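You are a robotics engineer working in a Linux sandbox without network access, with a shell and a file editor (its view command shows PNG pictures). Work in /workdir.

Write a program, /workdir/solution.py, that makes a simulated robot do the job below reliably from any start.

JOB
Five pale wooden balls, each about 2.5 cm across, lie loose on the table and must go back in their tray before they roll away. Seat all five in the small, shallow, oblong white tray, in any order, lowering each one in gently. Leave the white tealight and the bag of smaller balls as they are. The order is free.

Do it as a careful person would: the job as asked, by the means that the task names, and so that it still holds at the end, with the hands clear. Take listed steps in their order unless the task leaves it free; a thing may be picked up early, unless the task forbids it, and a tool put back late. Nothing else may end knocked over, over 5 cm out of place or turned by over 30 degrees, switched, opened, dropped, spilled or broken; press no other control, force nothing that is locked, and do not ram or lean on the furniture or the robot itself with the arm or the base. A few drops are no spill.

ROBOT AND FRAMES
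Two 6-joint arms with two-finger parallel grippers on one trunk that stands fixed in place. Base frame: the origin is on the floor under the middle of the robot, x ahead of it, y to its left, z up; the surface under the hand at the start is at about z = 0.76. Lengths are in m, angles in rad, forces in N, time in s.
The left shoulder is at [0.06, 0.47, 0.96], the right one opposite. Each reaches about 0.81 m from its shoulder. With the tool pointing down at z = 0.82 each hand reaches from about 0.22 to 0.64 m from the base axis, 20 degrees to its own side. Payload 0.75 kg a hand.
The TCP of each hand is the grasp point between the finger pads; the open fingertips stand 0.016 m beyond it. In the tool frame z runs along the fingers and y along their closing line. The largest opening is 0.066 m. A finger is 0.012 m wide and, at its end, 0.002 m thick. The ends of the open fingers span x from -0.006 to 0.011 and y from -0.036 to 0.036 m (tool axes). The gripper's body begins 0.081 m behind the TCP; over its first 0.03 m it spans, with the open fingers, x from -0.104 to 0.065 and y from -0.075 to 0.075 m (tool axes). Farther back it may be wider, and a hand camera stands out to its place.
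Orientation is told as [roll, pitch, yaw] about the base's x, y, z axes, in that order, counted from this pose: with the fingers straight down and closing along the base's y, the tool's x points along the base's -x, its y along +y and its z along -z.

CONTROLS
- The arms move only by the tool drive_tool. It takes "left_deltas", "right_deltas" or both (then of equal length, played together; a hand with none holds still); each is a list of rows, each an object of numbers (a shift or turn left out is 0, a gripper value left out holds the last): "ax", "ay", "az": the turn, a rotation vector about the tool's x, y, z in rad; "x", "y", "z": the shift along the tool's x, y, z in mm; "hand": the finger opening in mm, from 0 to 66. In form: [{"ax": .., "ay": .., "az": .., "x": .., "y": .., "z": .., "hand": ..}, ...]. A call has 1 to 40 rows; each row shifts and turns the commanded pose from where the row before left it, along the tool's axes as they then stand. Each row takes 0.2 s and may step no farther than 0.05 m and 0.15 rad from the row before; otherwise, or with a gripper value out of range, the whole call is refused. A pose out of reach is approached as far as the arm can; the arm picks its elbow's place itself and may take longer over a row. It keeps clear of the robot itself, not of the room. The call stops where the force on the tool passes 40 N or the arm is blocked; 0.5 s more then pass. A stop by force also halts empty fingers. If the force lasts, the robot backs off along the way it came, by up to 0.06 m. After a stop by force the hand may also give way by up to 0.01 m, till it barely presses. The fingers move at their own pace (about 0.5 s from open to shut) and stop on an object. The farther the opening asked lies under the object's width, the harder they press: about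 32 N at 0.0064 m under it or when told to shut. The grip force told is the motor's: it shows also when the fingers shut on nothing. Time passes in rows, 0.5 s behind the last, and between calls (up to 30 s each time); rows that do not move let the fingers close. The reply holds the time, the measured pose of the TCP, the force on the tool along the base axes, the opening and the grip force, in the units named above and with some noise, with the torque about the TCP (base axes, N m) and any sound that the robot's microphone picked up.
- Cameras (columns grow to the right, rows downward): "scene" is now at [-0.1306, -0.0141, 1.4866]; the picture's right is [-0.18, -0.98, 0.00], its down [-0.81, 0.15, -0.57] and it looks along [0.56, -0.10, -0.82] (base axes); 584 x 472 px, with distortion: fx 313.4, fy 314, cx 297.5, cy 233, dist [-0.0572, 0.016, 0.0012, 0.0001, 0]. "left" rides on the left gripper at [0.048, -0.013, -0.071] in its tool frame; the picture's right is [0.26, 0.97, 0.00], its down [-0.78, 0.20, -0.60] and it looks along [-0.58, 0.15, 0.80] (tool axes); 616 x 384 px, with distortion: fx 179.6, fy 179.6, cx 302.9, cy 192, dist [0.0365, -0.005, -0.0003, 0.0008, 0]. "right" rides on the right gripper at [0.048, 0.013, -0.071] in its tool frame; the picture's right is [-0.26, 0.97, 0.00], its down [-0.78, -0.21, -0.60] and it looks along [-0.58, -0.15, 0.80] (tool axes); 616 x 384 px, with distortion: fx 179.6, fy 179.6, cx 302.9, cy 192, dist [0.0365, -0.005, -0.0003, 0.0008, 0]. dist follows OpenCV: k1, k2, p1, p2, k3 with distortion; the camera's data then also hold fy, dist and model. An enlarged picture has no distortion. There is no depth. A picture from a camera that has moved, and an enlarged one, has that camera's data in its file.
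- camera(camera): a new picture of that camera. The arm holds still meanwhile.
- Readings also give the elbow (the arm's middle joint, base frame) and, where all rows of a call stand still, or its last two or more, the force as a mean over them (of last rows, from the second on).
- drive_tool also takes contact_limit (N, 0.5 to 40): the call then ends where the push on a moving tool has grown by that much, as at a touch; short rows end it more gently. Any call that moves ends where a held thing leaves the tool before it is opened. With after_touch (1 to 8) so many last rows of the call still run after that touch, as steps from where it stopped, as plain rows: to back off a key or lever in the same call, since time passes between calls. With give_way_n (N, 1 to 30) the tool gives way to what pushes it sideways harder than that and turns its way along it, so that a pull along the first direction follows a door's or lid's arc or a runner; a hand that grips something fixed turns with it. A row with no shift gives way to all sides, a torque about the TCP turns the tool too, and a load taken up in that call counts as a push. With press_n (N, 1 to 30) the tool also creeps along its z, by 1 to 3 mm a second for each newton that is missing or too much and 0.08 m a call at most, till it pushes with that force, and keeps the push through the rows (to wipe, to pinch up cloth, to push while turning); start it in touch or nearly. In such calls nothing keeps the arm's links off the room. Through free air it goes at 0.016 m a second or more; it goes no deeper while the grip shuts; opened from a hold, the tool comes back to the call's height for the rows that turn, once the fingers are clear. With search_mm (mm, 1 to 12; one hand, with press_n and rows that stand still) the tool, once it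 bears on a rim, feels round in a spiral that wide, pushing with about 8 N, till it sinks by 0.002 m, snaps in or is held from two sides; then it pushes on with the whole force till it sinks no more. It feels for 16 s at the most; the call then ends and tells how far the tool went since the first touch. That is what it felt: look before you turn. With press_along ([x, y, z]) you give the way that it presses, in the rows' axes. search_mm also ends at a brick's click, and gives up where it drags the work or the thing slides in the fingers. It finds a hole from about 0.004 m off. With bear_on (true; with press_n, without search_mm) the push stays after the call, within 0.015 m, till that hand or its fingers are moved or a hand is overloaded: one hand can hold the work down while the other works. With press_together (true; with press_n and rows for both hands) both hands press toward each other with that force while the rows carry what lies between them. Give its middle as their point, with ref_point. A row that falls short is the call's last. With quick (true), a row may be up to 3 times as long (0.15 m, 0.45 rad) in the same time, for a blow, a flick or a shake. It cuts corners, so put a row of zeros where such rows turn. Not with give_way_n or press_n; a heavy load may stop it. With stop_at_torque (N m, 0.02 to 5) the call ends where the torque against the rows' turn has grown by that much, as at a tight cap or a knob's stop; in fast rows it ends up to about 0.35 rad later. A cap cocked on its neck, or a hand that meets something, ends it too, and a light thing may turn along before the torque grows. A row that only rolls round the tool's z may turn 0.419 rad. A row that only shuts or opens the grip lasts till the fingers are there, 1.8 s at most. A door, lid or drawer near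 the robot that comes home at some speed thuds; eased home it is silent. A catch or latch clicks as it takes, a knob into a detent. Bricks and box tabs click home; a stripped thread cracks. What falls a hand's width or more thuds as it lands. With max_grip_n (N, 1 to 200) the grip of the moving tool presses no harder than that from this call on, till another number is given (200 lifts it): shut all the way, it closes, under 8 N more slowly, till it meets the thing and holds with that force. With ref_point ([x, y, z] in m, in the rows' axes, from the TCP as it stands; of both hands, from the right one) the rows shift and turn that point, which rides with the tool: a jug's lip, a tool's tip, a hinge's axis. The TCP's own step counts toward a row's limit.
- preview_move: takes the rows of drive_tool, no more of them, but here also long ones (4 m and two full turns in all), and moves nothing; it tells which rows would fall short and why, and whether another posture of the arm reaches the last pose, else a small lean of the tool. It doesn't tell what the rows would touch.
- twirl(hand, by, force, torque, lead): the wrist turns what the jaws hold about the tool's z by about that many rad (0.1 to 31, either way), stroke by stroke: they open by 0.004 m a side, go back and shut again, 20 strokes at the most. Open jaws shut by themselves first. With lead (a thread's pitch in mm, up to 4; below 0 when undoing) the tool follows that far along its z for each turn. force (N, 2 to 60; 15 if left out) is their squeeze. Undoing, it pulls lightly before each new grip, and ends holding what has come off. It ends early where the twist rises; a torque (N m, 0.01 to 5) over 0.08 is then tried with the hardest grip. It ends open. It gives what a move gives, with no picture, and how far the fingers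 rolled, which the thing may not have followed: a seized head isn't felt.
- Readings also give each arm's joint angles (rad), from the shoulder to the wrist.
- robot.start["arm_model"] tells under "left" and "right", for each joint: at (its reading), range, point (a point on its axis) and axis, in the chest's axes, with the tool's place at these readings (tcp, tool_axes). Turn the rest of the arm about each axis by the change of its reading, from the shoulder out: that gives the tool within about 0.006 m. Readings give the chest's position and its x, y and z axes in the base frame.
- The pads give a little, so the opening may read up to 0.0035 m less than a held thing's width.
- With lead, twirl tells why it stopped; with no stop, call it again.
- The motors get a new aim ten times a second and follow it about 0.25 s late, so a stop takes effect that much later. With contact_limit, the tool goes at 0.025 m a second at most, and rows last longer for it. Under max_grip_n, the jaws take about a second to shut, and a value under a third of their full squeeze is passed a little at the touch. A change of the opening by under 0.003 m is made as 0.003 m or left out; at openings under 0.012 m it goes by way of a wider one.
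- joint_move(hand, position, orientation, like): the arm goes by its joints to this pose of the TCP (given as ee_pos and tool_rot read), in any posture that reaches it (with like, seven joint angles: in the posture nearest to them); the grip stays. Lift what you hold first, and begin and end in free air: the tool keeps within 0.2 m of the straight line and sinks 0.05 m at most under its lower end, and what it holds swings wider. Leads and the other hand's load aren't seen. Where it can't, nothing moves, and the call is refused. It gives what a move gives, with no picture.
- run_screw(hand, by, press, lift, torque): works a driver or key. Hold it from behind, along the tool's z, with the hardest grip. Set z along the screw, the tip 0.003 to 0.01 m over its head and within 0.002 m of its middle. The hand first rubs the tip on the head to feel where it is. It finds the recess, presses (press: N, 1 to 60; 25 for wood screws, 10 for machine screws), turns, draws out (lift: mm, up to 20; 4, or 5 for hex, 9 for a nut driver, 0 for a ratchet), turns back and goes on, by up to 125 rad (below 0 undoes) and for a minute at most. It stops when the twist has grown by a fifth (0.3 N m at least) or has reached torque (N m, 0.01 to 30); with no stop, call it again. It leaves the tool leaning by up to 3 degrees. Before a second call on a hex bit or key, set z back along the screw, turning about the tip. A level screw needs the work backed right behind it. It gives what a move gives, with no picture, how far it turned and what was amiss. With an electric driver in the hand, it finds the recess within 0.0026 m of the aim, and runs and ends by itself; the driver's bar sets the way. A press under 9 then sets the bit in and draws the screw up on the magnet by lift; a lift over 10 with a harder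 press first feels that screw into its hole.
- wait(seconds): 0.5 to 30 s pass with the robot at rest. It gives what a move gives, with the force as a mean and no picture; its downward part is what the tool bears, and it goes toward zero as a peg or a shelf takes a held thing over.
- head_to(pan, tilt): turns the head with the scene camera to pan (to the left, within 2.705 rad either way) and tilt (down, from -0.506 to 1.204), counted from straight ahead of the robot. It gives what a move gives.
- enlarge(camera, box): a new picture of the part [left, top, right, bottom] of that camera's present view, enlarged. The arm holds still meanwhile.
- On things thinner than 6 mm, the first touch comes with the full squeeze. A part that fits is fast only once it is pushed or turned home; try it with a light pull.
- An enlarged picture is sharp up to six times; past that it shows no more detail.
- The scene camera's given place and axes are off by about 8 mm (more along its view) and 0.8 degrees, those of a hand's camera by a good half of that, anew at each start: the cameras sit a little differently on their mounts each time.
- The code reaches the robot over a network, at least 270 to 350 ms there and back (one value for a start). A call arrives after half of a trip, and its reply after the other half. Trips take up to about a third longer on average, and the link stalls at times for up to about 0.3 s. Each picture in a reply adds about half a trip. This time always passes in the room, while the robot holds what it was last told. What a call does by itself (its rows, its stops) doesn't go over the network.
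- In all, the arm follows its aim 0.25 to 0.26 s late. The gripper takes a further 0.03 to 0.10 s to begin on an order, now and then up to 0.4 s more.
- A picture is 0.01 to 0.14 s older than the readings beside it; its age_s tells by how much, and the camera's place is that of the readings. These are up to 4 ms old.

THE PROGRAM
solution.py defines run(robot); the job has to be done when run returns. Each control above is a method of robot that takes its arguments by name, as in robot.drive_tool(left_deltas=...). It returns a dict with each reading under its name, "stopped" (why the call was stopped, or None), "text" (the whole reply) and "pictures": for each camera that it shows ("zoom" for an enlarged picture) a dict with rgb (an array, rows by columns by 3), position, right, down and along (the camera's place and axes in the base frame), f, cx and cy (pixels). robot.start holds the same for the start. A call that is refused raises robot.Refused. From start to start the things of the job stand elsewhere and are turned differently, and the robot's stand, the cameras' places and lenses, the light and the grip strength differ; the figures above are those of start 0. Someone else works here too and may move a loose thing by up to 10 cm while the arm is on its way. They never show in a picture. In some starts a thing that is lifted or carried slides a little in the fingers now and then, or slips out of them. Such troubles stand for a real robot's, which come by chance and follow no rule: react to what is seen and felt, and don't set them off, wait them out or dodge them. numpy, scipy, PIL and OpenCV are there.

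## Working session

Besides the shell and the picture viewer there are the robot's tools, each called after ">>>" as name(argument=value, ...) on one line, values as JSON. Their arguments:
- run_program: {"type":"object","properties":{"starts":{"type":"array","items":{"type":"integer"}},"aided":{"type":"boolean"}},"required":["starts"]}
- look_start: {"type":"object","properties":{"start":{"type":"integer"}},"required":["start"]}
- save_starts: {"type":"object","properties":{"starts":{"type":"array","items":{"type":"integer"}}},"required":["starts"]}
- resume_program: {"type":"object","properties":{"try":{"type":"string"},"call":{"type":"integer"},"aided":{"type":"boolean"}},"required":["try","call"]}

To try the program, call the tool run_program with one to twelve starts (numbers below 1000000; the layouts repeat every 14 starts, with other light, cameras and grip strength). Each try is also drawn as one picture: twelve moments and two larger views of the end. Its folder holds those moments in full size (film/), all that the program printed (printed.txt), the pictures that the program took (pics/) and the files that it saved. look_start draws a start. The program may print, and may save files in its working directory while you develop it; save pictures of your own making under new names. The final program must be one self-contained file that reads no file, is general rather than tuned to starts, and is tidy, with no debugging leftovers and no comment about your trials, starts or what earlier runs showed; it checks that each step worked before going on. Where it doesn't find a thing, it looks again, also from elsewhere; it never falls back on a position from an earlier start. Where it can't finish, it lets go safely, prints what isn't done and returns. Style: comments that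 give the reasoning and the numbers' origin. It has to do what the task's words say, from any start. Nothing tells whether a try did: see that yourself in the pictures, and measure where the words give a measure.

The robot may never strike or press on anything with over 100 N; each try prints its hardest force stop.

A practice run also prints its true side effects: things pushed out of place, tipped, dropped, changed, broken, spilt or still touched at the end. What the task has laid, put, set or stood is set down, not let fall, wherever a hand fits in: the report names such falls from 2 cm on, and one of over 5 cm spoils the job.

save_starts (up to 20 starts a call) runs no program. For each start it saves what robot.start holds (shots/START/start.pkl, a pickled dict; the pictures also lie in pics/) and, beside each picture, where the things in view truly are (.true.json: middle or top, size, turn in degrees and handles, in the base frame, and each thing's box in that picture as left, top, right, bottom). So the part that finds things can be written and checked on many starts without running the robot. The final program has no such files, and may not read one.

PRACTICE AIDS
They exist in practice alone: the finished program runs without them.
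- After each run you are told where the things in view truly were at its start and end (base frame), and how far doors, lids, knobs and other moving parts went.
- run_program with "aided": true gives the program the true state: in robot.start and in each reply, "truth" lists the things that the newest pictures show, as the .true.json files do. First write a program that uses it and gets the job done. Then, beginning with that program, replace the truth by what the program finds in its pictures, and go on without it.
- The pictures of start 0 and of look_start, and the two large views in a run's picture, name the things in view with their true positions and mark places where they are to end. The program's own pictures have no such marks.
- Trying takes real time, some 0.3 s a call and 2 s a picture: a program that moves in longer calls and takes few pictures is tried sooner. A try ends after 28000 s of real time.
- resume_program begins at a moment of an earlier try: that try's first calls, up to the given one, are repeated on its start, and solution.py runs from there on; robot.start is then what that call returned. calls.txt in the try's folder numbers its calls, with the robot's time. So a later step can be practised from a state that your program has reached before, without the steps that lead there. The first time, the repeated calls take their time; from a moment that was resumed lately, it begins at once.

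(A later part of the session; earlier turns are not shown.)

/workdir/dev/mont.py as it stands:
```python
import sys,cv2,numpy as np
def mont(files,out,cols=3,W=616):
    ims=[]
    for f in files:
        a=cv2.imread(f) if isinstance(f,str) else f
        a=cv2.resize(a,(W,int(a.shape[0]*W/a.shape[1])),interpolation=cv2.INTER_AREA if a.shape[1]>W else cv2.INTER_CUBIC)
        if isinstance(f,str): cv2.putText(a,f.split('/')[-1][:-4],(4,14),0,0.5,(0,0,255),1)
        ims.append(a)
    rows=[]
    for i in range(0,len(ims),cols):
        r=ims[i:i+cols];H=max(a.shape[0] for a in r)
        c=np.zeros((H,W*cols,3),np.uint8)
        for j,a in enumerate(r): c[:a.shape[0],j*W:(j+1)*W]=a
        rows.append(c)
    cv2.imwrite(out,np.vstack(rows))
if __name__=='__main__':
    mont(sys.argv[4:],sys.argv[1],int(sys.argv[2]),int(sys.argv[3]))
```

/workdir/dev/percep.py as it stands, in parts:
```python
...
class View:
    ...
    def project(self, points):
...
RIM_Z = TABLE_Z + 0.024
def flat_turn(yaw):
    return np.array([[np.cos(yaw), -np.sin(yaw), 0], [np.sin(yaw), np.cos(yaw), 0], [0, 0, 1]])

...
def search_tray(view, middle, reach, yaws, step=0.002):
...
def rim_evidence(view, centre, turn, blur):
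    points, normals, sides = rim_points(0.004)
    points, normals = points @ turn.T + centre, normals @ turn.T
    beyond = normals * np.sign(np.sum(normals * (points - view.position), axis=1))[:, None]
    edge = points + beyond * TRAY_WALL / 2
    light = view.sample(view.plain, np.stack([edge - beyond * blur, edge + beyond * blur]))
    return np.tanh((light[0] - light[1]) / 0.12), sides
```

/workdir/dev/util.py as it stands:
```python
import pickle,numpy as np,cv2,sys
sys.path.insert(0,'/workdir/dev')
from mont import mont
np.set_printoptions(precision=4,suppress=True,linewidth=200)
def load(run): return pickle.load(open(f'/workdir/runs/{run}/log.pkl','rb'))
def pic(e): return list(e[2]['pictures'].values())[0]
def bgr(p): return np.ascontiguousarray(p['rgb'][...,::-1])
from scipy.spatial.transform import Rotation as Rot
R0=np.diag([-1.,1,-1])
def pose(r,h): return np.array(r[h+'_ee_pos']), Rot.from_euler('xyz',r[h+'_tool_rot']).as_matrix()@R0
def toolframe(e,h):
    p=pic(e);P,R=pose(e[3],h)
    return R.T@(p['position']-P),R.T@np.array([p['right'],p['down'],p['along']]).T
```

```bash
cd /workdir; cat > dev/t6.py <<'E'
import sys; sys.path.insert(0,'dev')
from util import *
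from percep import *
def rect(v,c,yaw,z=RIM_Z):
    X,Y=np.meshgrid(np.arange(-.1,.1,.0004),np.arange(-.06,.06,.0004))
    P=np.stack([X,-Y,0*X],-1)@flat_turn(yaw).T+[c[0],c[1],z]
    uv=v.project(P).astype(np.float32);im=cv2.remap(v.rgb,uv[...,0],uv[...,1],cv2.INTER_LINEAR)[...,::-1]
    im=np.clip((im-110)*1.7,0,255).astype(np.uint8).copy()
    for x in(-.075,.075):
        for y in(-.02,0,.02): cv2.circle(im,(int(round((x+.1)/.0004)),int(round((y+.06)/.0004))),1,(0,0,255),-1)
    for y in(-.0375,.0375):
        for x in(-.05,0,.05): cv2.circle(im,(int(round((x+.1)/.0004)),int(round((y+.06)/.0004))),1,(0,0,255),-1)
    return im
if __name__=='__main__':
  ims=[]
  for run,i in (('002_start0',2),('003_start5',None),('003_start7',None),('003_start11',None),('003_start0',None),('002_start7',1)):
    L=load(run);e=L[i] if i else [e for e in L if e[4]=='tile'][1]
    v=View(pic(e));sc,c,yaw=search_tray(v,[.42,0],[.17,.45],np.radians(np.arange(0,180,3)))
    x=np.array([c[0],c[1],yaw*.05])
    for blur in(.003,.0015):
        f=lambda x:-np.nansum(rim_evidence(v,np.array([x[0],x[1],RIM_Z]),flat_turn(x[2]/.05),blur)[0])
        x=minimize(f,x,method='Nelder-Mead',options=dict(initial_simplex=np.vstack([x,x+.002*np.eye(3)]),xatol=1e-4,fatol=.05)).x
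    ev,sd=rim_evidence(v,np.array([x[0],x[1],RIM_Z]),flat_turn(x[2]/.05),blur)
    print(run,round(sc,2),c,np.degrees(yaw).round(1),x[:2],np.degrees(x[2]/.05).round(1),[np.nanmean(ev[sd==k]).round(2).item() for k in range(4)])
    ims.append(rect(v,x,x[2]/.05))
  mont(ims,'dev/a.png',3,500)
E
python3 dev/t6.py
```

```text
002_start0 1.02 [ 0.466 -0.164  0.784] 102.0 [ 0.4642 -0.1645] 102.2 [0.9700000286102295, 0.8999999761581421, 0.9900000095367432, 1.0]
003_start5 1.01 [0.454 0.002 0.784] 99.0 [0.4521 0.0024] 97.6 [0.9900000095367432, 0.9900000095367432, 0.9900000095367432, 0.9900000095367432]
003_start7 0.94 [ 0.42  -0.142  0.784] 15.0 [ 0.4174 -0.144 ] 15.1 [0.9900000095367432, 0.9399999976158142, 0.9800000190734863, 0.8700000047683716]
003_start11 0.98 [ 0.386 -0.068  0.784] 9.0 [ 0.3837 -0.0672] 8.6 [0.38999998569488525, 0.7900000214576721, 0.9900000095367432, 1.0]
003_start0 1.01 [ 0.472 -0.164  0.784] 102.0 [ 0.4679 -0.1646] 101.7 [0.949999988079071, 0.8999999761581421, 0.9900000095367432, 0.9900000095367432]
002_start7 0.95 [ 0.416 -0.146  0.784] 15.0 [ 0.4135 -0.1465] 15.0 [0.9200000166893005, 0.8899999856948853, 0.949999988079071, 0.7599999904632568]
```

View /workdir/dev/a.png

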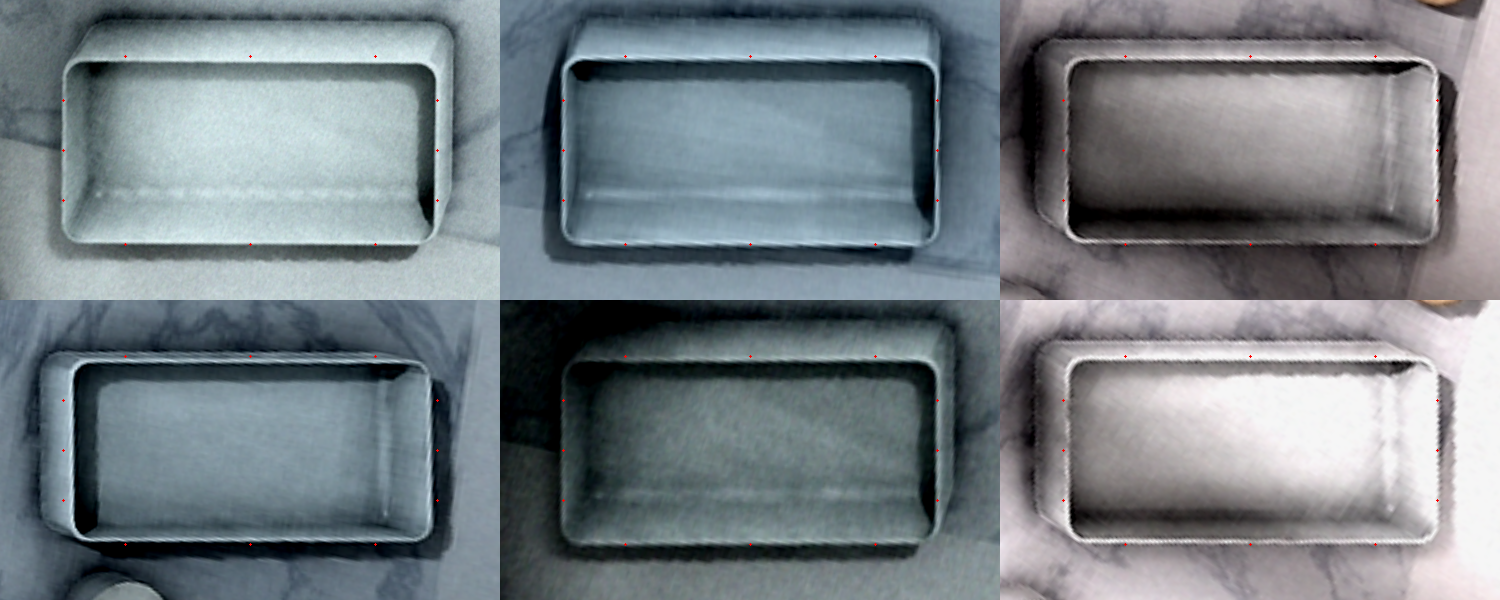

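```bash
cd /workdir; df -h . | tail -1; cat > dev/main.py <<'E'
"""Put five loose wooden balls into their tray.

The head camera surveys the table and says what lies where. Its mount and the arms'
readings are each off by far more than a pointed finger forgives on a ball, so every grasp
and every setting down is steered by the hand's own camera, calibrated on the fingertips.
One ball is moved at a time, and the table is surveyed anew after each, so whatever has
rolled, slipped or been moved meanwhile is simply found again. A ball that no hand can take
all the way is set down where the other hand reaches it.

Lengths are in m and angles in rad, in the base frame unless a comment says otherwise.
"""
from dataclasses import dataclass, field

import cv2
import numpy as np
from scipy import ndimage
from scipy.optimize import least_squares, minimize
from scipy.spatial.transform import Rotation

# The things, from the task's words and from measuring them.
BALL_COUNT = 5
TABLE_Z = 0.76
BALL_R = 0.0125
BALL_Z = TABLE_Z + BALL_R
TEALIGHT_R = 0.019
TEALIGHT_TOP = TABLE_Z + 0.015
TRAY_HALF = np.array([0.075, 0.0375])  # outside of the rim: along, across
TRAY_CORNER = 0.009
TRAY_WALL = 0.0025
TRAY_FLOOR = 0.002
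RIM_Z = TABLE_Z + 0.024

# The hand, in tool axes. A finger is a wedge: its end is 10 mm wide and 2 mm thick, and
# it grows by 0.2 mm on either edge and by 0.42 mm outward for each mm behind the end.
TIP_Z = 0.016
PAD_X = 0.0025  # the middle of the x range given for the finger ends
TIP_HALF_WIDTH = 0.005
TIP_THICKNESS = 0.002
FINGER_FLARE = 0.2
FINGER_SLOPE = 0.42
PICK_OPENING = 0.044  # nearly 10 mm of play on either side of a ball
RELEASE_OPENING = 0.032  # frees the ball, yet fits between the tray's walls
GRIP_N = 20

# The arm, from arm_model: two links of about 0.3 m, then 0.2 m from the wrist to the TCP.
LINK = 0.303
WRIST_TO_TCP = 0.2
WRIST_REACH = 0.592  # leaves the elbow bent by 25 degrees
DOWNWARD = np.diag([-1.0, 1.0, -1.0])  # tool axes at roll = pitch = yaw = 0
UP = np.array([0.0, 0.0, 1.0])

# A carried ball passes this far over the table: other balls and the rim stand 25 mm, and
# friction lets the hand trail up to 12 mm below its command.
CARRY_GAP = 0.042
# Speeds in m a row (0.2 s).
TRAVEL_STEP = 0.04
CARRY_STEP = 0.012
SINK_STEP = 0.008
GENTLE_STEP = 0.003


class Miss(Exception):
    """A step did not work. The hand withdraws, and the table is surveyed anew."""


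def unit(v):
    return v / np.linalg.norm(v, axis=-1, keepdims=True)


def flat_distance(a, b):
    return np.linalg.norm((np.asarray(a) - b)[..., :2], axis=-1)


def turn_about(vector):
    return Rotation.from_rotvec(vector).as_matrix()


def turn_vector(matrix):
    return Rotation.from_matrix(matrix).as_rotvec()


def grid_of(xs, ys, z):
    return np.stack(np.meshgrid(xs, ys, [z], indexing="ij"), axis=-1)[:, :, 0]


@dataclass
class Tray:
    centre: np.ndarray  # of the rim
    yaw: float  # of the long side

    def to_local(self, points):
        return (points - self.centre) @ turn_about(self.yaw * UP)

    def to_base(self, points):
        return points @ turn_about(self.yaw * UP).T + self.centre

    def outside_by(self, points):
        """Level distance of points from the rim's outer edge, negative within it."""
        over = np.abs(self.to_local(points)[..., :2]) - (TRAY_HALF - TRAY_CORNER)
        return np.linalg.norm(np.maximum(over, 0), axis=-1) + np.minimum(over.max(axis=-1), 0) - TRAY_CORNER


@dataclass
class Table:
    """What a survey found."""
    tray: Tray = None
    loose: list = field(default_factory=list)
    seated: list = field(default_factory=list)
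    tealight: np.ndarray = None

    def shifted(self, by):
        return Table(self.tray and Tray(self.tray.centre + by, self.tray.yaw),
                     [ball + by for ball in self.loose], [ball + by for ball in self.seated],
                     None if self.tealight is None else self.tealight + by)

    def obstacles(self, but=None):
        """The round things as spheres (centre, radius), without the ball that lies at `but`."""
        spheres = [(ball, BALL_R) for ball in self.loose + self.seated
                   if but is None or flat_distance(ball, but) > BALL_R]
        if self.tealight is not None:
            spheres.append((self.tealight - 0.006 * UP, TEALIGHT_R + 0.001))
        return spheres


# ---------------------------------------------------------------- seeing

class View:
    """A picture with its camera, optionally placed otherwise than the robot reports it."""

    def __init__(self, picture, position=None, axes=None):
        self.position = np.asarray(picture["position"], float) if position is None else position
        self.axes = camera_axes(picture) if axes is None else axes
        self.f = np.array([picture["f"], picture.get("fy", picture["f"])])
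        self.centre = np.array([picture["cx"], picture["cy"]])
        self.dist = np.asarray(picture.get("dist", np.zeros(5)), float)
        # Logarithms make differences independent of exposure and colour cast; the 8 grey
        # levels added keep the grain in dark parts from blowing up.
        rgb = cv2.GaussianBlur(np.asarray(picture["rgb"], np.float32), (0, 0), 0.8) + 8
        grey = rgb.mean(axis=2)
        self.raw_light = np.log(grey)
        # Pale wood is about 0.2 warmer than the white things round it, in sun and shade.
        warmth = np.log(rgb[..., 0] / rgb[..., 2])
        # Where even blue is clipped, a ball can't be told from the table.
        self.glare = (rgb[..., 2] > 255).astype(np.float32)
        # The robot's own parts are dark and not warm. What they hide counts as unseen (NaN).
        dark = (grey < 0.42 * np.percentile(grey, 80)) & (warmth < np.median(warmth) + 0.12)
        hidden = ndimage.binary_dilation(dark, iterations=2)
        self.warmth = np.where(hidden, np.nan, warmth)
        self.light = np.where(hidden, np.nan, self.raw_light)

    def project(self, points):
        local = (points - self.position) @ self.axes
        # The clip keeps the distortion polynomial from folding far points into the picture.
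        x, y = np.moveaxis(np.clip(local[..., :2] / np.maximum(local[..., 2:], 1e-6), -2, 2), -1, 0)
        k1, k2, p1, p2, k3 = self.dist
        r2 = x * x + y * y
        k = 1 + r2 * (k1 + r2 * (k2 + r2 * k3))
        return np.stack([x * k + 2 * p1 * x * y + p2 * (r2 + 2 * x * x),
                         y * k + 2 * p2 * x * y + p1 * (r2 + 2 * y * y)], axis=-1) * self.f + self.centre

    def sample(self, image, points):
        pixels = self.project(points)
        return ndimage.map_coordinates(image, [pixels[..., 1], pixels[..., 0]], order=1, cval=np.nan)

    def at_height(self, point, z):
        """Where the line of sight through a point meets the level z."""
        sight = point - self.position
        return self.position + sight * (z - self.position[2]) / sight[2]

    def box_round(self, point, half_width):
        """The box to enlarge that shows this far to the left and right of a point."""
        rows, cols = self.light.shape
        half = self.f[0] * half_width / np.linalg.norm(point - self.position)
        half = np.clip(half, cols / 12, cols / 2) * np.array([1, rows / cols])  # six times at most
        middle = np.clip(self.project(point), half, [cols, rows] - half)
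        return [int(v) for v in (*(middle - half), *(middle + half))]

    def rings(self, centres, scales, count):
        """Circles of so many ball radii that face the camera, as [centre, spoke, scale, xyz]."""
        sight = unit(centres - self.position)
        across = unit(np.cross(sight, self.axes[:, 1]))
        angle = np.arange(count)[:, None] * 2 * np.pi / count
        spokes = np.cos(angle) * across[..., None, :] + np.sin(angle) * np.cross(sight, across)[..., None, :]
        return centres[..., None, None, :] + spokes[..., None, :] * BALL_R * np.asarray(scales)[:, None]

    def hide_ball(self, centre):
        outline = self.project(self.rings(centre, [1.15], 24)[:, 0])
        mask = cv2.fillConvexPoly(np.zeros(self.light.shape, np.uint8), outline.astype(np.int32), 1) > 0
        self.light[mask] = self.warmth[mask] = np.nan


def camera_axes(picture):
    return np.array([picture[name] for name in ("right", "down", "along")], float).T


@dataclass
class Sighting:
    centre: np.ndarray  # the distance follows from the ball's known size
    arc: float  # share of the outline that was found
    seen: float  # share of the outline that was neither hidden nor in glare


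def fit_ball(view, guess):
    """Fit a sphere's outline to where the warmth falls off round a guess. None if there is none."""
    rng = np.random.default_rng(0)
    centre, count = guess, 72
    for span in (0.6, 0.25):  # in radii: first widely round the guess, then closely round the fit
        angle = BALL_R / np.linalg.norm(centre - view.position)
        pixel = 1 / (angle * view.f[0])  # in radii
        points = view.rings(centre, np.arange(1 - span - 2 * pixel, 1 + span + 2 * pixel, pixel / 3), count)
        profile = view.sample(view.warmth, points)
        gap = max(3, int(0.09 / pixel))  # a pixel or 3 % of the radius, whichever is more
        fall = ndimage.uniform_filter1d(np.nan_to_num(profile[:, :-2 * gap] - profile[:, 2 * gap:]), gap | 1)
        spokes = np.flatnonzero(fall.max(axis=1) > 0.012)  # above the grain
        if len(spokes) < 12:
            return None
        rays = unit(points[spokes, fall[spokes].argmax(axis=1) + gap] - view.position)
        weight = np.minimum(fall[spokes].max(axis=1), 0.06)
        tolerance = max(0.03, 0.6 * pixel) * angle
        # A sphere's outline is a cone of rays, and any three rays fix a cone. Take the one
        # of about the right size that most rays agree with, and fit it to those.
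        a, b, c = rays[np.argsort(rng.random((150, len(rays))))[:, :3].T]
        axes = unit(np.cross(b - a, c - a))
        cosines = np.abs(axes @ rays.T)
        openings = np.arccos(np.minimum(np.abs(np.sum(axes * a, axis=1)), 1))
        agree = np.abs(np.arccos(np.minimum(cosines, 1)) - openings[:, None]) < tolerance
        agree &= (np.abs(openings / angle - 1) < 0.35)[:, None]
        keep = agree[(agree @ weight).argmax()]
        for _ in range(3):
            if keep.sum() < 12:
                return None
            cone = np.linalg.lstsq(rays[keep] * weight[keep, None], weight[keep], rcond=None)[0]
            opening = np.arccos(min(1 / np.linalg.norm(cone), 1))
            if not 0.5 < opening / angle < 2:
                return None
            keep = np.abs(np.arccos(np.minimum(rays @ unit(cone), 1)) - opening) < tolerance
        centre = view.position + unit(cone) * BALL_R / np.sin(opening)
    rim = view.rings(centre, [0.88, 1.12], count)
    seen = np.isfinite(view.sample(view.warmth, rim)).all(axis=1) & ~(view.sample(view.glare, rim[:, 0]) > 0.5)
    seen[spokes[keep]] = True
    # Wood's outline is a strong step; the faintly warm wax of a tealight gives a third of it.
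    if not keep.any() or np.percentile(weight[keep], 75) < 0.045:
        return None
    return Sighting(centre, keep.sum() / count, seen.mean())


def find_balls(view, middle, reach, tray=None, slack=0.12):
    """Balls that lie within reach of a point, the clearest first.

    slack is how far the size may differ from that of a ball on the table at that place.
    """
    steps = np.arange(-reach, reach, 0.003)
    grid = grid_of(middle[0] + steps, middle[1] + steps, middle[2])
    shown = np.isfinite(view.sample(view.raw_light, grid))
    # Candidates are warmer inside a ball's outline than outside it. In glare only a thin
    # crescent keeps its colour, hence the warmest of three inner rings.
    warmth = view.sample(view.warmth, view.rings(grid[shown], [0.6, 0.78, 0.95, 1.35], 16))
    excess = np.nan_to_num(np.fmax.reduce(warmth[..., :3], axis=-1) - warmth[..., 3])
    score = np.zeros(shown.shape)
    score[shown] = np.tanh(excess / 0.05).mean(axis=-1)
    score = ndimage.gaussian_filter(score, 0.7)
    peaks = (score == ndimage.maximum_filter(score, 3)) & (score > 0.15)
    found = []
    for guess in grid[peaks][np.argsort(-score[peaks])[:40]]:
        ball = fit_ball(view, guess)
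        if ball is None or ball.centre[2] >= view.position[2]:
            continue
        size = (view.position[2] - middle[2]) / (view.position[2] - ball.centre[2])
        # In the tray, walls and neighbours hide much of an outline, but nothing else is
        # warm. Outside it, tape and wooden things are: their outlines are at most 0.6 round.
        in_tray = tray is not None and tray.outside_by(view.at_height(ball.centre, middle[2])) < 0
        is_round = ball.arc > 0.3 if in_tray else ball.arc > max(0.42, 0.75 * ball.seen)
        if is_round and abs(size - 1) < slack:
            found.append(ball)
    balls = []
    for ball in sorted(found, key=lambda b: -b.arc):
        place = view.at_height(ball.centre, middle[2])
        if all(flat_distance(place, view.at_height(b.centre, middle[2])) > 1.5 * BALL_R for b in balls):
            balls.append(ball)
    return balls


def find_tealight(view, middle, reach):
    """The best white disc of a tealight's size, as (score of 1 at most, centre of its top)."""
    step = 0.001
    steps = np.arange(-reach, reach, step)
    grid = grid_of(middle[0] + steps, middle[1] + steps, TEALIGHT_TOP)
    light = view.sample(view.light, grid)
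    score = np.zeros(light.shape)
    angles = np.arange(24) * 2 * np.pi / 24
    for spoke in np.stack([np.cos(angles), np.sin(angles)], axis=1):
        inner, outer = (np.roll(light, -np.round(spoke * (TEALIGHT_R + d) / step).astype(int), (0, 1))
                        for d in (-0.003, 0.002))
        score += np.nan_to_num(np.tanh((inner - outer) / 0.06)) / len(angles)
    best = np.unravel_index(score.argmax(), score.shape)
    return score[best], grid[best]


def rim_points(spacing):
    """Points on the straight parts of the rim in the tray's frame, their normals and sides (0, 1: ends)."""
    points, normals, sides = [], [], []
    for side, (axis, sign) in enumerate([(0, 1), (0, -1), (1, 1), (1, -1)]):
        normal, tangent = sign * np.eye(3)[axis], np.eye(3)[1 - axis]
        half = TRAY_HALF[1 - axis] - TRAY_CORNER
        for along in np.linspace(-half, half, int(2 * half / spacing) + 1):
            points.append(normal * (TRAY_HALF[axis] - TRAY_WALL / 2) + along * tangent)
            normals.append(normal)
            sides.append(side)
    return np.array(points), np.array(normals), np.array(sides)


def search_tray(view, middle, reach, yaws):
    """The pose within reach of a point that fits the rim best, as (score of 1 at most, Tray).

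    The tray is as white as the table, but the top of its rim is lit, and what a camera sees
    just beyond it lies in the tray's shade. So on all four sides the light falls off across
    the rim, going away from the camera.
    """
    step, pad = 0.002, 45  # the padding holds half of the tray's diagonal
    steps = np.arange(-reach - pad * step, reach + pad * step, step / 2)
    grid = grid_of(middle[0] + steps, middle[1] + steps, middle[2])
    light = view.sample(view.light, grid)
    slope = np.stack([ndimage.gaussian_filter(light, 1.2, order=order, truncate=2.5)
                      for order in ((1, 0), (0, 1))], axis=-1)
    slope, grid = np.nan_to_num(slope[::2, ::2]), grid[::2, ::2]
    away = (grid - view.position)[..., :2]
    points, _, sides = rim_points(0.008)
    size = len(grid) - 2 * pad
    best = (-1, None)
    for yaw in yaws:
        turn = turn_about(yaw * UP)
        offsets = np.round(points @ turn.T / step).astype(int)[:, :2] + pad
        per_side = []
        for axis in (0, 1):
            normal, tangent = turn[:2, axis], turn[:2, 1 - axis]
            fall = -(slope @ normal) * np.sign(away @ normal) - np.abs(slope @ tangent)
            # A step of 6 % in the light gives this slope. Stronger ones count little more.
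            edge = ndimage.maximum_filter(np.tanh(np.maximum(fall, 0) / 0.02), 2)
            for side in (2 * axis, 2 * axis + 1):
                per_side.append(np.mean([edge[i:i + size, j:j + size] for i, j in offsets[sides == side]], axis=0))
        # The roots favour four fair sides over two perfect ones, such as a sheet's corner.
        score = np.sqrt(np.array(per_side) + 0.02).mean(axis=0) ** 2
        i, j = np.unravel_index(score.argmax(), score.shape)
        if score[i, j] > best[0]:
            best = (score[i, j], Tray(grid[i + pad, j + pad], yaw))
    return best


def refine_tray(view, tray, play):
    """Fit the rim closely. Returns the Tray and, for each side, the evidence at its seen points.

    play is how far x, y, z and yaw are expected to be off; it holds what the view leaves open.
    """
    points, normals, sides = rim_points(0.004)

    def posed(change):
        shift = change * play
        return Tray(tray.centre + shift[:3], tray.yaw + shift[3])

    def evidence(change, blur):
        trial = posed(change)
        rim, outward = trial.to_base(points), normals @ turn_about(trial.yaw * UP).T
        beyond = outward * np.sign(np.sum(outward * (rim - view.position), axis=1))[:, None]
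        edge = rim + beyond * TRAY_WALL / 2
        before, after = view.sample(view.light, np.stack([edge - beyond * blur, edge + beyond * blur]))
        return np.tanh((before - after) / 0.12)

    change = np.zeros(4)
    for blur in (0.003, 0.0012):
        change = minimize(lambda c: c @ c - np.nansum(evidence(c, blur)), change, method="Nelder-Mead",
                          options=dict(initial_simplex=np.vstack([change, change + 0.5 * np.eye(4)]),
                                       xatol=0.02, fatol=0.05)).x
    found = evidence(change, 0.002)
    return posed(change), [found[(sides == side) & np.isfinite(found)] for side in range(4)]


def locate_camera(view, opening):
    """A hand camera's true place from a view of its fingertips, all in tool axes. None if unclear.

    The camera's axes are good to half a degree, but its place can be over a centimetre off.
    Two corners a known opening apart give four equations for the three coordinates.
    """
    corners = np.array([[PAD_X + TIP_HALF_WIDTH, side * opening / 2, TIP_Z] for side in (-1, 1)])
    radius = int(0.05 * view.f[0])  # half the width of a finger's end
    offsets = np.stack(np.meshgrid(*[np.arange(-radius, radius + 1.0)] * 2), axis=-1)
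    reach = np.linalg.norm(offsets, axis=-1)
    disc = (reach > 2) & (reach <= radius)
    found = []
    for side, corner in zip((-1, 1), corners):
        # Look for a dark wedge between the finger's outer edge and its end.
        edges = [unit(view.project(corner + 0.001 * np.array(way)) - view.project(corner))
                 for way in ([FINGER_FLARE, side * FINGER_SLOPE, -1], [-1, 0, 0])]
        inward = unit(edges[0] + edges[1])
        beside = np.arccos(np.clip(offsets @ inward / np.maximum(reach, 1), -1, 1)) - np.arccos(inward @ edges[0])
        inside, outside = disc & (beside < -0.15), disc & (beside > 0.15)
        score = cv2.filter2D(view.raw_light, -1, outside / outside.sum() - inside / inside.sum())
        score = score[radius:-radius, radius:-radius]
        row, col = np.unravel_index(score.argmax(), score.shape)
        if score[row, col] < 0.6:  # a finger is less than half as bright as the table
            return None
        patch = np.exp(view.raw_light[row:row + 2 * radius + 1, col:col + 2 * radius + 1])
        dark = patch < (np.median(patch[inside]) + np.percentile(patch[outside], 30)) / 2
        labels, _ = ndimage.label(dark)
        finger = offsets[labels == np.bincount(labels[inside & dark], minlength=1).argmax()]
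        # The corner is the wedge's farthest point up and toward the other finger.
        out = finger @ unit(np.array([-side * 0.8, -1.0]))
        found.append(finger[out > out.max() - 0.8].mean(axis=0) + [col + radius, row + radius])
    fit = least_squares(lambda shift: (view.project(corners - shift) - found).ravel(), np.zeros(3))
    if np.abs(fit.fun).max() > 0.008 * view.f[0] or np.linalg.norm(fit.x) > 0.035:
        return None
    return view.position + fit.x


# ---------------------------------------------------------------- one arm

class Arm:
    """Moves one hand in true poses, and looks through its camera.

    The hand truly stands turned by some degrees against its reading, about the wrist and
    much the same at neighbouring places. That turn is `twist`; it is measured at each pick.
    """

    def __init__(self, robot, side):
        self.robot, self.side = robot, side
        self.reply = robot.start
        self.shoulder = np.add(robot.start["chest position"], robot.start["arm_model"][side]["point"][1])
        self.outward = np.sign(self.shoulder[1])
        self.twist = np.eye(3)
        self.aim = self.reading()  # the commanded pose, which drive_tool's rows start from
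        self.sinking = False
        self.held = None  # centre of the ball in the fingers, in tool axes
        self.table_rise = 0.0  # how much higher than TABLE_Z this hand last saw the table
        picture = robot.start["pictures"][side]
        position, axes = self.aim
        self.lens = View(picture, axes.T @ (picture["position"] - position), axes.T @ camera_axes(picture))
        self.calibrated = False

    def reading(self):
        return (np.array(self.reply[self.side + "_ee_pos"]),
                Rotation.from_euler("xyz", self.reply[self.side + "_tool_rot"]).as_matrix() @ DOWNWARD)

    def opening(self):
        return self.reply[self.side + "_gripper_width"]

    @staticmethod
    def swing(twist, read_axes):
        """How far a twist about the wrist carries the TCP, beyond what it does to an upright hand."""
        return (twist - np.eye(3)) @ (read_axes[:, 2] + UP) * WRIST_TO_TCP

    def pose(self):
        position, axes = self.reading()
        return position + self.swing(self.twist, axes), self.twist @ axes

    def as_read(self, position, axes):
        read_axes = self.twist.T @ axes
        return position - self.swing(self.twist, read_axes), read_axes

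    def reaches(self, positions, axes):
        """Whether the TCP can stand there, with the elbow not straight and the wrist not either."""
        positions, axes = self.as_read(positions, axes)
        to_wrist = positions - WRIST_TO_TCP * axes[:, 2] - self.shoulder
        span = np.linalg.norm(to_wrist, axis=-1, keepdims=True)
        line = to_wrist / span
        elbow = to_wrist / 2 + unit(UP - line * line[..., 2:]) * np.sqrt(np.maximum(LINK ** 2 - span ** 2 / 4, 0))
        straight_wrist = unit(to_wrist - elbow) @ axes[:, 2] > np.cos(0.3)
        return (span[..., 0] < WRIST_REACH) & (span[..., 0] > 0.15) & ~straight_wrist

    def drive(self, rows, **options):
        self.reply = self.robot.drive_tool(**{self.side + "_deltas": rows}, **options)
        if self.held is not None and self.opening() < 1.4 * BALL_R:
            self.held = None
        return self.reply["stopped"]

    def move(self, position, axes, step=TRAVEL_STEP, sinking=False, **options):
        """Go straight to a pose. Returns why the move was stopped, or None.

        Friction keeps a hand that has moved down 7 mm above its command and 4 mm farther
        from the shoulder. That is steady, so a series of sinking moves lands within a mm.
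        """
        goal, goal_axes = self.as_read(position, axes)
        lag = 0.007 * UP + 0.004 * unit((goal - self.shoulder) * [1, 1, 0])
        if sinking:
            goal = goal - lag
        start, start_axes = self.aim
        turn = turn_vector(start_axes.T @ goal_axes)
        # Slow moves turn slowly too; 0.12 rad a row stays under drive_tool's limit.
        count = int(max(np.linalg.norm(goal - start) / step, np.linalg.norm(turn) / min(0.12, 6 * step))) + 1
        rows = []
        for i in range(count):
            shift = (goal - start) / count @ start_axes @ turn_about(turn * i / count) * 1000
            rows.append(dict(zip(("x", "y", "z", "ax", "ay", "az"), map(float, (*shift, *turn / count)))))
        stopped = None
        for first in range(0, count, 40):
            stopped = self.drive(rows[first:first + 40], **options)
            if stopped:
                break
        now, now_axes = self.reading()
        astray = np.linalg.norm(now - goal) > 0.03 or np.linalg.norm(turn_vector(now_axes.T @ goal_axes)) > 0.1
        if stopped or astray:
            self.aim = now, now_axes
        elif sinking and (self.sinking or start[2] - goal[2] > 0.02):
            self.aim = now - lag, goal_axes
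        else:
            self.aim = goal, goal_axes
        self.sinking = sinking and not stopped
        return stopped or ("it fell short" if astray else None)

    def go(self, position, axes, step=TRAVEL_STEP, sinking=False):
        """A move through free air that has to arrive, with whatever the hand held."""
        holding = self.held is not None
        stopped = self.move(position, axes, step, sinking)
        if holding and self.held is None:
            raise Miss("the ball slipped out of the fingers")
        if stopped:
            raise Miss(f"the {self.side} hand did not arrive: {stopped}")

    def open_to(self, opening):
        self.held = None
        self.drive([{"hand": opening * 1000}])

    def rise(self, z):
        position, axes = self.pose()
        if position[2] < z:
            self.move(position + (z - position[2]) * UP, axes, 2 * SINK_STEP)

    def park(self):
        """Up and out to the side, from where the arm hides nothing of the table's middle."""
        self.rise(TABLE_Z + 0.11)
        for _ in range(2):
            if not self.move(self.shoulder + [0.24, 0.02 * self.outward, 0.04], self.twist @ DOWNWARD):
                break

    def picture(self, point=None, half_width=None):
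        """The camera's whole picture, or an enlarged one round a point in tool axes."""
        if point is None:
            return self.robot.camera(camera=self.side)["pictures"][self.side]
        box = self.lens.box_round(point, half_width)
        return self.robot.enlarge(camera=self.side, box=box)["pictures"]["zoom"]

    def look(self, point=None, half_width=None):
        """The same as a View in the base frame, round a point in the base frame."""
        position, axes = self.pose()
        picture = self.picture(None if point is None else (point - position) @ axes, half_width)
        return View(picture, position + axes @ self.lens.position, axes @ self.lens.axes)

    def calibrate(self):
        """Place the camera by the fingertips, till two different openings agree."""
        places = []
        for opening in (0.066, PICK_OPENING, 0.055):
            self.open_to(opening)
            picture = self.picture(np.array([PAD_X, 0, TIP_Z]), 0.07)
            place = locate_camera(View(picture, self.lens.position, self.lens.axes), self.opening())
            if place is None:
                continue
            for other in places:
                if np.linalg.norm(place - other) < 0.0015:
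                    self.lens.position, self.calibrated = (place + other) / 2, True
                    return
            places.append(place)

    def learn_twist(self, sightings):
        """Update the twist so that views of one resting ball from several poses agree.

        Each sighting is (position as read, axes as read, ball in tool axes).
        """
        before = turn_vector(self.twist)

        def misfit(change):
            twist = turn_about(before + change)
            places = np.array([position + self.swing(twist, axes) + twist @ axes @ ball
                               for position, axes, ball in sightings])
            # A sighting is good to about 0.7 mm; the twist may have changed by some degrees.
            return np.append((places - places.mean(axis=0)) / 0.0007, change / 0.07)

        self.twist = turn_about(before + least_squares(misfit, np.zeros(3), loss="soft_l1").x)


# ---------------------------------------------------------------- planning

def finger_points(opening, depth):
    """Corners of both fingers' ends from a ball's centre that lies `depth` behind the tips."""
    return np.array([[x * (TIP_HALF_WIDTH + FINGER_FLARE * back), side * (opening / 2 + out), depth - back]
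                     for back in np.arange(0, 0.033, 0.008) for x in (-1, 0, 1) for side in (-1, 1)
                     for out in (0, TIP_THICKNESS + FINGER_SLOPE * back)])


def grip_depth(axes):
    """How far the tips may pass a lying ball's centre and stay 2.5 mm off the table: 6 to 9 mm."""
    lowest_corner = -(finger_points(PICK_OPENING, 0) @ axes.T)[:, 2].min()
    return np.clip((BALL_R - 0.0025 - lowest_corner) / -axes[2, 2], 0.006, 0.009)


def clearances(centres, axes, opening, tray, spheres):
    """Least gaps to the tray's walls and to the spheres when the hand comes down round a ball."""
    points = centres[:, None] + finger_points(opening, grip_depth(axes)) @ axes.T
    to_wall = np.full(len(centres), np.inf)
    if tray is not None:
        own_side = np.sign(tray.outside_by(centres))[:, None]
        beside = own_side * (tray.outside_by(points) + TRAY_WALL / 2) - TRAY_WALL / 2
        above = points[..., 2] - tray.centre[2]
        to_wall = np.where(above > 0, np.maximum(beside, above), beside).min(axis=1)
    to_sphere = np.full(len(centres), np.inf)
    for centre, radius in spheres:
        apart = points - centre
        apart[..., 2] = np.maximum(apart[..., 2], 0)  # lower points have come down past its middle
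        to_sphere = np.minimum(to_sphere, np.linalg.norm(apart, axis=-1).min(axis=1) - radius)
    return to_wall, to_sphere


def hand_poses(arm, point):
    """Tool axes worth trying at a point, each with a cost.

    Leaning the fingers away from the shoulder adds reach, and 10 degrees of it lift the
    hand's far side over bowls and the like. Much more brings the camera down to the rim.
    A lean across the closing line would put one fingertip lower than the other.
    """
    away = unit((point - arm.shoulder) * [1, 1, 0])
    for lean in range(-10, 31, 5):
        for spin in range(-90, 91, 15):
            axes = (turn_about(np.radians(lean) * np.cross(away, UP))
                    @ turn_about((np.arctan2(away[1], away[0]) + np.radians(spin)) * UP) @ DOWNWARD)
            roll = np.degrees(np.arcsin(axes[2, 1]))
            yield axes, ((lean - 10) / 8) ** 2 + (roll / 7) ** 2 + (spin / 60) ** 2


def shortfall(gap, wanted):
    """Cost of a gap under the wanted one: the square of the mm that are missing."""
    return (1000 * np.maximum(wanted - gap, 0)) ** 2


def plan_pick(arm, ball, table):
    """(cost, tool axes) for grasping a ball; the cost is infinite out of reach."""
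    best = (np.inf, None)
    for axes, cost in hand_poses(arm, ball):
        if cost < best[0] and arm.reaches(ball + np.outer([0, 0.11], UP), axes).all():
            gaps = clearances(ball[None], axes, PICK_OPENING, table.tray, table.obstacles(but=ball))
            cost += 0.3 * shortfall(min(gaps)[0], 0.008)
            if cost < best[0]:
                best = (cost, axes)
    return best


def plan_seat(arm, tray, seated, poses=None):
    """(cost, tool axes, ball centre) for the best free place in the tray."""
    spots = tray.to_base(grid_of(np.linspace(-0.056, 0.056, 29), np.linspace(-0.018, 0.018, 7),
                                 BALL_Z + TRAY_FLOOR - RIM_Z).reshape(-1, 3))
    own_wall = -tray.outside_by(spots) - TRAY_WALL - BALL_R
    own_gap = np.min([flat_distance(spots, ball) - 2 * BALL_R for ball in seated] or [own_wall + 1], axis=0)
    # Filling the ends first leaves the middle in one piece for the last balls.
    inward = 200 * (0.056 - np.abs(tray.to_local(spots)[:, 0]))
    best = (np.inf, None, None)
    for axes, cost in poses or hand_poses(arm, tray.centre):
        if cost >= best[0] or not arm.reaches(tray.centre + 0.04 * UP, axes):
            continue
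        to_wall, to_ball = clearances(spots, axes, RELEASE_OPENING, tray, [(b, BALL_R) for b in seated])
        # A ball that is brushed only rolls aside, so the walls get the wider berth.
        costs = (cost + inward + shortfall(np.minimum(to_wall, own_wall), 0.006)
                 + 0.4 * shortfall(np.minimum(to_ball, own_gap), 0.004))
        costs[~arm.reaches(spots + 0.055 * UP, axes)] = np.inf
        if costs.min() < best[0]:
            best = (costs.min(), axes, spots[costs.argmin()])
    return best


def plan_rest(arm, takers, table, but):
    """(cost, tool axes, ball centre) for a free place on the table that one of the takers reaches."""
    # From 8 cm inside the table's near edge to where the things at its back begin.
    spots = grid_of(np.arange(0.30, 0.46, 0.02), np.arange(-0.3, 0.31, 0.02), BALL_Z).reshape(-1, 3)
    room = np.min([flat_distance(spots, centre) - radius for centre, radius in table.obstacles(but)]
                  + [table.tray.outside_by(spots) if table.tray else np.ones(len(spots))], axis=0)
    span = np.maximum(flat_distance(spots, arm.shoulder),
                      np.min([flat_distance(spots, taker.shoulder) for taker in takers], axis=0))
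    # Up to 0.6 m from the shoulder a hand needs no more than its usual lean.
    costs = 0.02 * shortfall(room, 0.06) + 0.005 * shortfall(-span, -0.6) + 0.002 * shortfall(spots[:, 0], 0.36)
    for i in np.argsort(costs)[:10]:
        cost, axes = plan_pick(arm, spots[i], table)
        if axes is not None:
            return costs[i] + cost, axes, spots[i]
    return np.inf, None, None


# ---------------------------------------------------------------- the job

class Job:
    def __init__(self, robot):
        self.robot = robot
        self.arms = [Arm(robot, side) for side in ("left", "right")]
        self.head = None  # the scene camera's whole view
        self.landmarks = []  # (arm, place by the head camera, how far from there the arm saw it)
        self.failures = []  # (arm, place) of each attempt that went wrong

    # -- surveying

    def aim_head(self, pan=0.0, tilt=0.95):
        self.robot.head_to(pan=pan, tilt=tilt)
        self.head = View(self.robot.camera(camera="scene")["pictures"]["scene"])

    def close_up(self, point, half_width):
        return View(self.robot.enlarge(camera="scene", box=self.head.box_round(point, half_width))["pictures"]["zoom"])

    def survey(self):
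        """Look over the table within the arms' reach in overlapping enlarged pictures."""
        table, trays, tealights, sightings = Table(), [], [], []
        for y in (0.4, 0.14, -0.14, -0.4):
            middle = np.array([0.41, y, BALL_Z])
            view = self.close_up(middle, 0.27)
            trays.append(search_tray(view, middle + (RIM_Z - BALL_Z) * UP, 0.18, np.radians(range(0, 180, 3))))
            tealights.append(find_tealight(view, middle, 0.22))
            sightings += [(ball.arc, view.at_height(ball.centre, BALL_Z)) for ball in find_balls(view, middle, 0.27)]
        # A true rim scores about 1, veins and shadows up to 0.4.
        score, tray = max(trays, key=lambda found: found[0])
        if score > 0.55:
            view = self.close_up(tray.centre, 0.13)
            table.tray, _ = refine_tray(view, tray, [0.004, 0.004, 0, 0.03])
            middle = table.tray.centre + (BALL_Z + TRAY_FLOOR - RIM_Z) * UP
            places = [view.at_height(ball.centre, middle[2]) for ball in find_balls(view, middle, 0.09, table.tray)]
            table.seated = [place for place in places if table.tray.outside_by(place) < 0][:BALL_COUNT]
            sightings += [(0, place + (BALL_Z - place[2]) * UP) for place in places]
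        for _, place in sorted(sightings, key=lambda found: -found[0]):
            outside = table.tray is None or table.tray.outside_by(place) > 0
            if outside and all(flat_distance(place, other) > 1.5 * BALL_R for other in table.loose):
                table.loose.append(place)
        score, tealight = max(tealights, key=lambda found: found[0])
        if score > 0.5:
            table.tealight = tealight
        return table

    def offset(self, arm, place):
        """How far from the head camera's place this arm will find a thing, by the nearest landmark."""
        known = [(flat_distance(place, at) + (0 if by is arm else 0.15), shift) for by, at, shift in self.landmarks]
        return min(reversed(known), key=lambda mark: mark[0])[1] if known else np.zeros(3)

    # -- picking

    def sight_ball(self, arm, expected, reach):
        """The ball nearest to where one is expected, by the hand's camera, or None."""
        view = arm.look(expected, 1.6 * (reach + BALL_R))
        balls = find_balls(view, expected, reach, slack=0.2)
        return min((ball.centre for ball in balls), key=lambda c: flat_distance(c, expected), default=None)

    def pick(self, arm, place, table):
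        """Grasp the ball that the survey shows at a place, and lift it."""
        ball = place + self.offset(arm, place)
        around = table.shifted(ball - place)
        axes = plan_pick(arm, ball, around)[1]
        if axes is None:
            raise Miss("the ball is out of reach")

        def tcp_over(height):
            return ball + height * UP - axes @ [PAD_X, 0, TIP_Z - grip_depth(axes)]

        # The first view is taken from 3 cm to the side, so that the views on the way down
        # show the twist about all three axes.
        aside = 0.03 * unit(np.cross(ball - arm.shoulder, UP)) * arm.outward
        arm.go(tcp_over(0.11) + aside, axes)
        if not arm.calibrated:
            arm.calibrate()
            if not arm.calibrated:
                raise Miss(f"the {arm.side} camera does not show the fingertips clearly")
        arm.open_to(PICK_OPENING)
        sightings = []
        for height, shift, reach in ((0.085, aside, 0.045), (0.07, 0, 0.018), (0.035, 0, 0.012)):
            arm.go(tcp_over(height) + shift, axes, SINK_STEP, sinking=True)
            ball = self.sight_ball(arm, ball, reach)
            if ball is None:
                raise Miss("the ball is no longer where it was")
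            position, true_axes = arm.pose()
            sightings.append((*arm.reading(), (ball - position) @ true_axes))
        arm.learn_twist(sightings)
        position, true_axes = arm.pose()
        ball = position + true_axes @ sightings[-1][2]
        shift = (ball - place) * [1, 1, 0]
        axes = plan_pick(arm, ball, table.shifted(ball - place))[1]
        if axes is None:
            raise Miss("the ball is out of reach")
        if np.linalg.norm(turn_vector(true_axes.T @ axes)) > 0.04:
            arm.go(tcp_over(0.055), axes, 2 * SINK_STEP)

        for _ in range(3):
            # At 26 mm the tips are still above the ball; at 12 mm they stand on both sides of it.
            for height in (0.026, 0.012, 0.0):
                if height:
                    arm.go(tcp_over(height), axes, SINK_STEP, sinking=True)
                else:
                    arm.move(tcp_over(0), axes, GENTLE_STEP, sinking=True, contact_limit=8)
                ball = self.sight_ball(arm, ball, 0.012)
                if ball is None:
                    raise Miss("the ball is no longer where it was")
            position, true_axes = arm.pose()
            in_hand = (ball - position) @ true_axes
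            # The pads are 13 mm wide there. Along y the closing fingers centre the ball.
            if (np.abs(in_hand - [PAD_X, 0, TIP_Z - grip_depth(axes)]) < [0.0025, 0.003, 0.002]).all():
                break
            arm.go(tcp_over(0.05), axes, SINK_STEP)
        else:
            raise Miss("the fingers could not be centred on the ball")
        arm.table_rise = ball[2] - BALL_Z
        self.landmarks.append((arm, place, shift))

        arm.drive([{"hand": 0}], max_grip_n=GRIP_N)
        if not 1.6 * BALL_R < arm.opening() < 2.2 * BALL_R:  # the pads give by up to 3.5 mm
            raise Miss("the fingers did not close on the ball")
        arm.held = in_hand * [1, 0, 1]
        arm.go(tcp_over(CARRY_GAP), axes, SINK_STEP)

    # -- setting down

    def carry(self, arm, over, axes):
        """Bring the held ball over a point, low and slowly, so that it has little way to fall."""
        centre = np.array([over[0], over[1], BALL_Z + arm.table_rise + CARRY_GAP])
        arm.go(centre - axes @ arm.held, axes, CARRY_STEP)

    def check_held(self, arm):
        """See where the ball sits in the fingers now: it may have slid."""
        view = View(arm.picture(arm.held, 0.03), arm.lens.position, arm.lens.axes)
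        ball = fit_ball(view, arm.held)
        if ball is not None and ball.arc > 0.3 and np.linalg.norm(ball.centre - arm.held) < 0.012:
            arm.held = ball.centre * [1, 0, 1]

    def lower(self, arm, centre, axes, opening):
        """Lower the held ball till it rests with its centre there, let go and rise."""
        self.check_held(arm)
        # If a fingertip is lower than the ball's underside, it is the tip that lands.
        tips = finger_points(opening, TIP_Z - arm.held[2]) @ axes.T
        landing = centre + max(-tips[:, 2].min() - BALL_R, 0) * UP - axes @ arm.held
        # Lined up just above the rim, then down to 1 mm past the floor: the soft joints
        # turn that into a touch of about a newton.
        arm.go(landing + 0.026 * UP, axes, SINK_STEP, sinking=True)
        for height in (0.008, -0.001):
            touched = arm.move(landing + height * UP, axes, GENTLE_STEP, sinking=True, contact_limit=8)
            if arm.held is None:
                raise Miss("the ball slipped out of the fingers")
            if touched:
                break
        if arm.pose()[0][2] - landing[2] > 0.006:
            arm.go(landing + CARRY_GAP * UP, axes, SINK_STEP)
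            return False
        arm.open_to(opening)
        arm.move(arm.pose()[0] + 0.05 * UP, axes, SINK_STEP)
        return True

    def sight_tray(self, arm, expected, reach):
        """The tray and the balls in it by the hand's camera, or None if the rim isn't there."""
        view = arm.look()
        position, axes = arm.pose()
        view.hide_ball(position + axes @ arm.held)
        tray = expected
        if reach:
            tray = search_tray(view, expected.centre, reach, expected.yaw + np.radians(range(-12, 13, 2)))[1]
        tray, evidence = refine_tray(view, tray, [0.004, 0.004, 0.002, 0.03])
        clear = [len(side) >= 5 and side.mean() > 0.4 for side in evidence]
        # A long side fixes the tray across, and an end fixes it lengthwise.
        if not (any(clear[2:]) and (any(clear[:2]) or not reach) and np.concatenate(evidence).mean() > 0.4):
            return None
        middle = tray.centre + (BALL_Z + TRAY_FLOOR - RIM_Z) * UP
        places = [view.at_height(ball.centre, middle[2]) for ball in find_balls(view, middle, 0.08, tray, 0.2)]
        return tray, [place for place in places if tray.outside_by(place) < 0]

    def try_seat(self, arm, table):
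        """Set the held ball into the tray as the survey shows it. False if that no longer holds."""
        tray = Tray(table.tray.centre + self.offset(arm, table.tray.centre) + arm.table_rise * UP, table.tray.yaw)
        seated = [table.tray.to_local(ball) for ball in table.seated]
        axes = plan_seat(arm, tray, [tray.to_base(ball) for ball in seated])[1]
        if axes is None:
            return False
        # The camera sees the 6 cm behind the held ball: put the tray's near corner there.
        back = unit(axes[:, 0] * [1, 1, 0])
        extent = np.abs(tray.to_local(tray.centre + back)[:2]) @ TRAY_HALF
        self.carry(arm, tray.centre + max(extent - 0.04, 0) * back, axes)
        seen = self.sight_tray(arm, tray, 0.04)
        # The head camera and the landmarks leave up to 2 cm; beyond that the tray was moved.
        if seen is None or flat_distance(seen[0].centre, tray.centre) > 0.025:
            return False
        # The head camera knows the tray's yaw to a degree, so any difference is the arm's twist.
        tray, near = seen
        pivot = arm.pose()[0]
        turn = turn_about((table.tray.yaw - tray.yaw) * UP)
        arm.twist = turn @ arm.twist
        near = [tray.to_local(ball) for ball in near]
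        tray = Tray(arm.pose()[0] + turn @ (tray.centre - pivot), table.tray.yaw)
        self.landmarks.append((arm, table.tray.centre, (tray.centre - table.tray.centre) * [1, 1, 0]))
        seated = near + [ball for ball in seated if all(flat_distance(ball, other) > BALL_R for other in near)]
        _, axes, spot = plan_seat(arm, tray, [tray.to_base(ball) for ball in seated],
                                  [(a, cost + 10 * np.linalg.norm(turn_vector(a.T @ axes)))
                                   for a, cost in hand_poses(arm, tray.centre)])
        if axes is None:
            return False
        self.carry(arm, spot, axes)
        seen = self.sight_tray(arm, tray, 0)
        if seen is None:
            return False
        return self.lower(arm, seen[0].to_base(tray.to_local(spot)), axes, RELEASE_OPENING)

    def seat(self, arm, table):
        for _ in range(3):
            if table.tray is not None and self.try_seat(arm, table):
                return
            # Carry the ball to this arm's side, out of the head camera's way, and look again.
            y = arm.pose()[0][1] + 0.28 * arm.outward
            aside = np.array([0.36, np.clip(y, -0.5, 0.5), BALL_Z])
            self.carry(arm, aside, plan_pick(arm, aside, Table())[1])
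            table = self.survey()
        self.rest(arm, self.arms, table)
        raise Miss("the ball could not be set into the tray")

    def rest(self, arm, takers, table, but=None):
        """Set the held ball down on a free part of the table."""
        _, axes, spot = plan_rest(arm, takers, table, but)
        if axes is None:
            raise Miss("there is no free place for the ball")
        spot = spot + self.offset(arm, spot) + arm.table_rise * UP
        self.carry(arm, spot, axes)
        if not self.lower(arm, spot, axes, PICK_OPENING):
            raise Miss("something is in the way on the table")

    # -- the whole

    def choose(self, table):
        """The easiest next move as (arm, ball, the arm to pass it to or None), or None."""
        seat_cost = {arm: plan_seat(arm, table.shifted(self.offset(arm, table.tray.centre)).tray,
                                    table.shifted(self.offset(arm, table.tray.centre)).seated)[0] for arm in self.arms}
        options = []
        for arm, other in (self.arms, self.arms[::-1]):
            for ball in table.loose:
                shift = self.offset(arm, ball)
                cost = plan_pick(arm, ball + shift, table.shifted(shift))[0]
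                cost += 15 * sum(by is arm and flat_distance(ball, at) < 0.03 for by, at in self.failures)
                options.append((cost + seat_cost[arm], arm, ball, None))
                # Passing a ball on means grasping it twice, so it has to be clearly easier.
                if seat_cost[other] < seat_cost[arm]:
                    options.append((cost + seat_cost[other] + 12, arm, ball, other))
        best = min(options, key=lambda option: option[0], default=(np.inf,))
        return best[1:] if np.isfinite(best[0]) else None

    def run(self):
        for arm in self.arms:
            arm.park()
        self.aim_head()
        for _ in range(24):
            table = self.survey()
            if len(table.seated) == BALL_COUNT:
                print("All five balls lie in the tray.")
                return
            move = table.tray and self.choose(table)
            if not move:
                break
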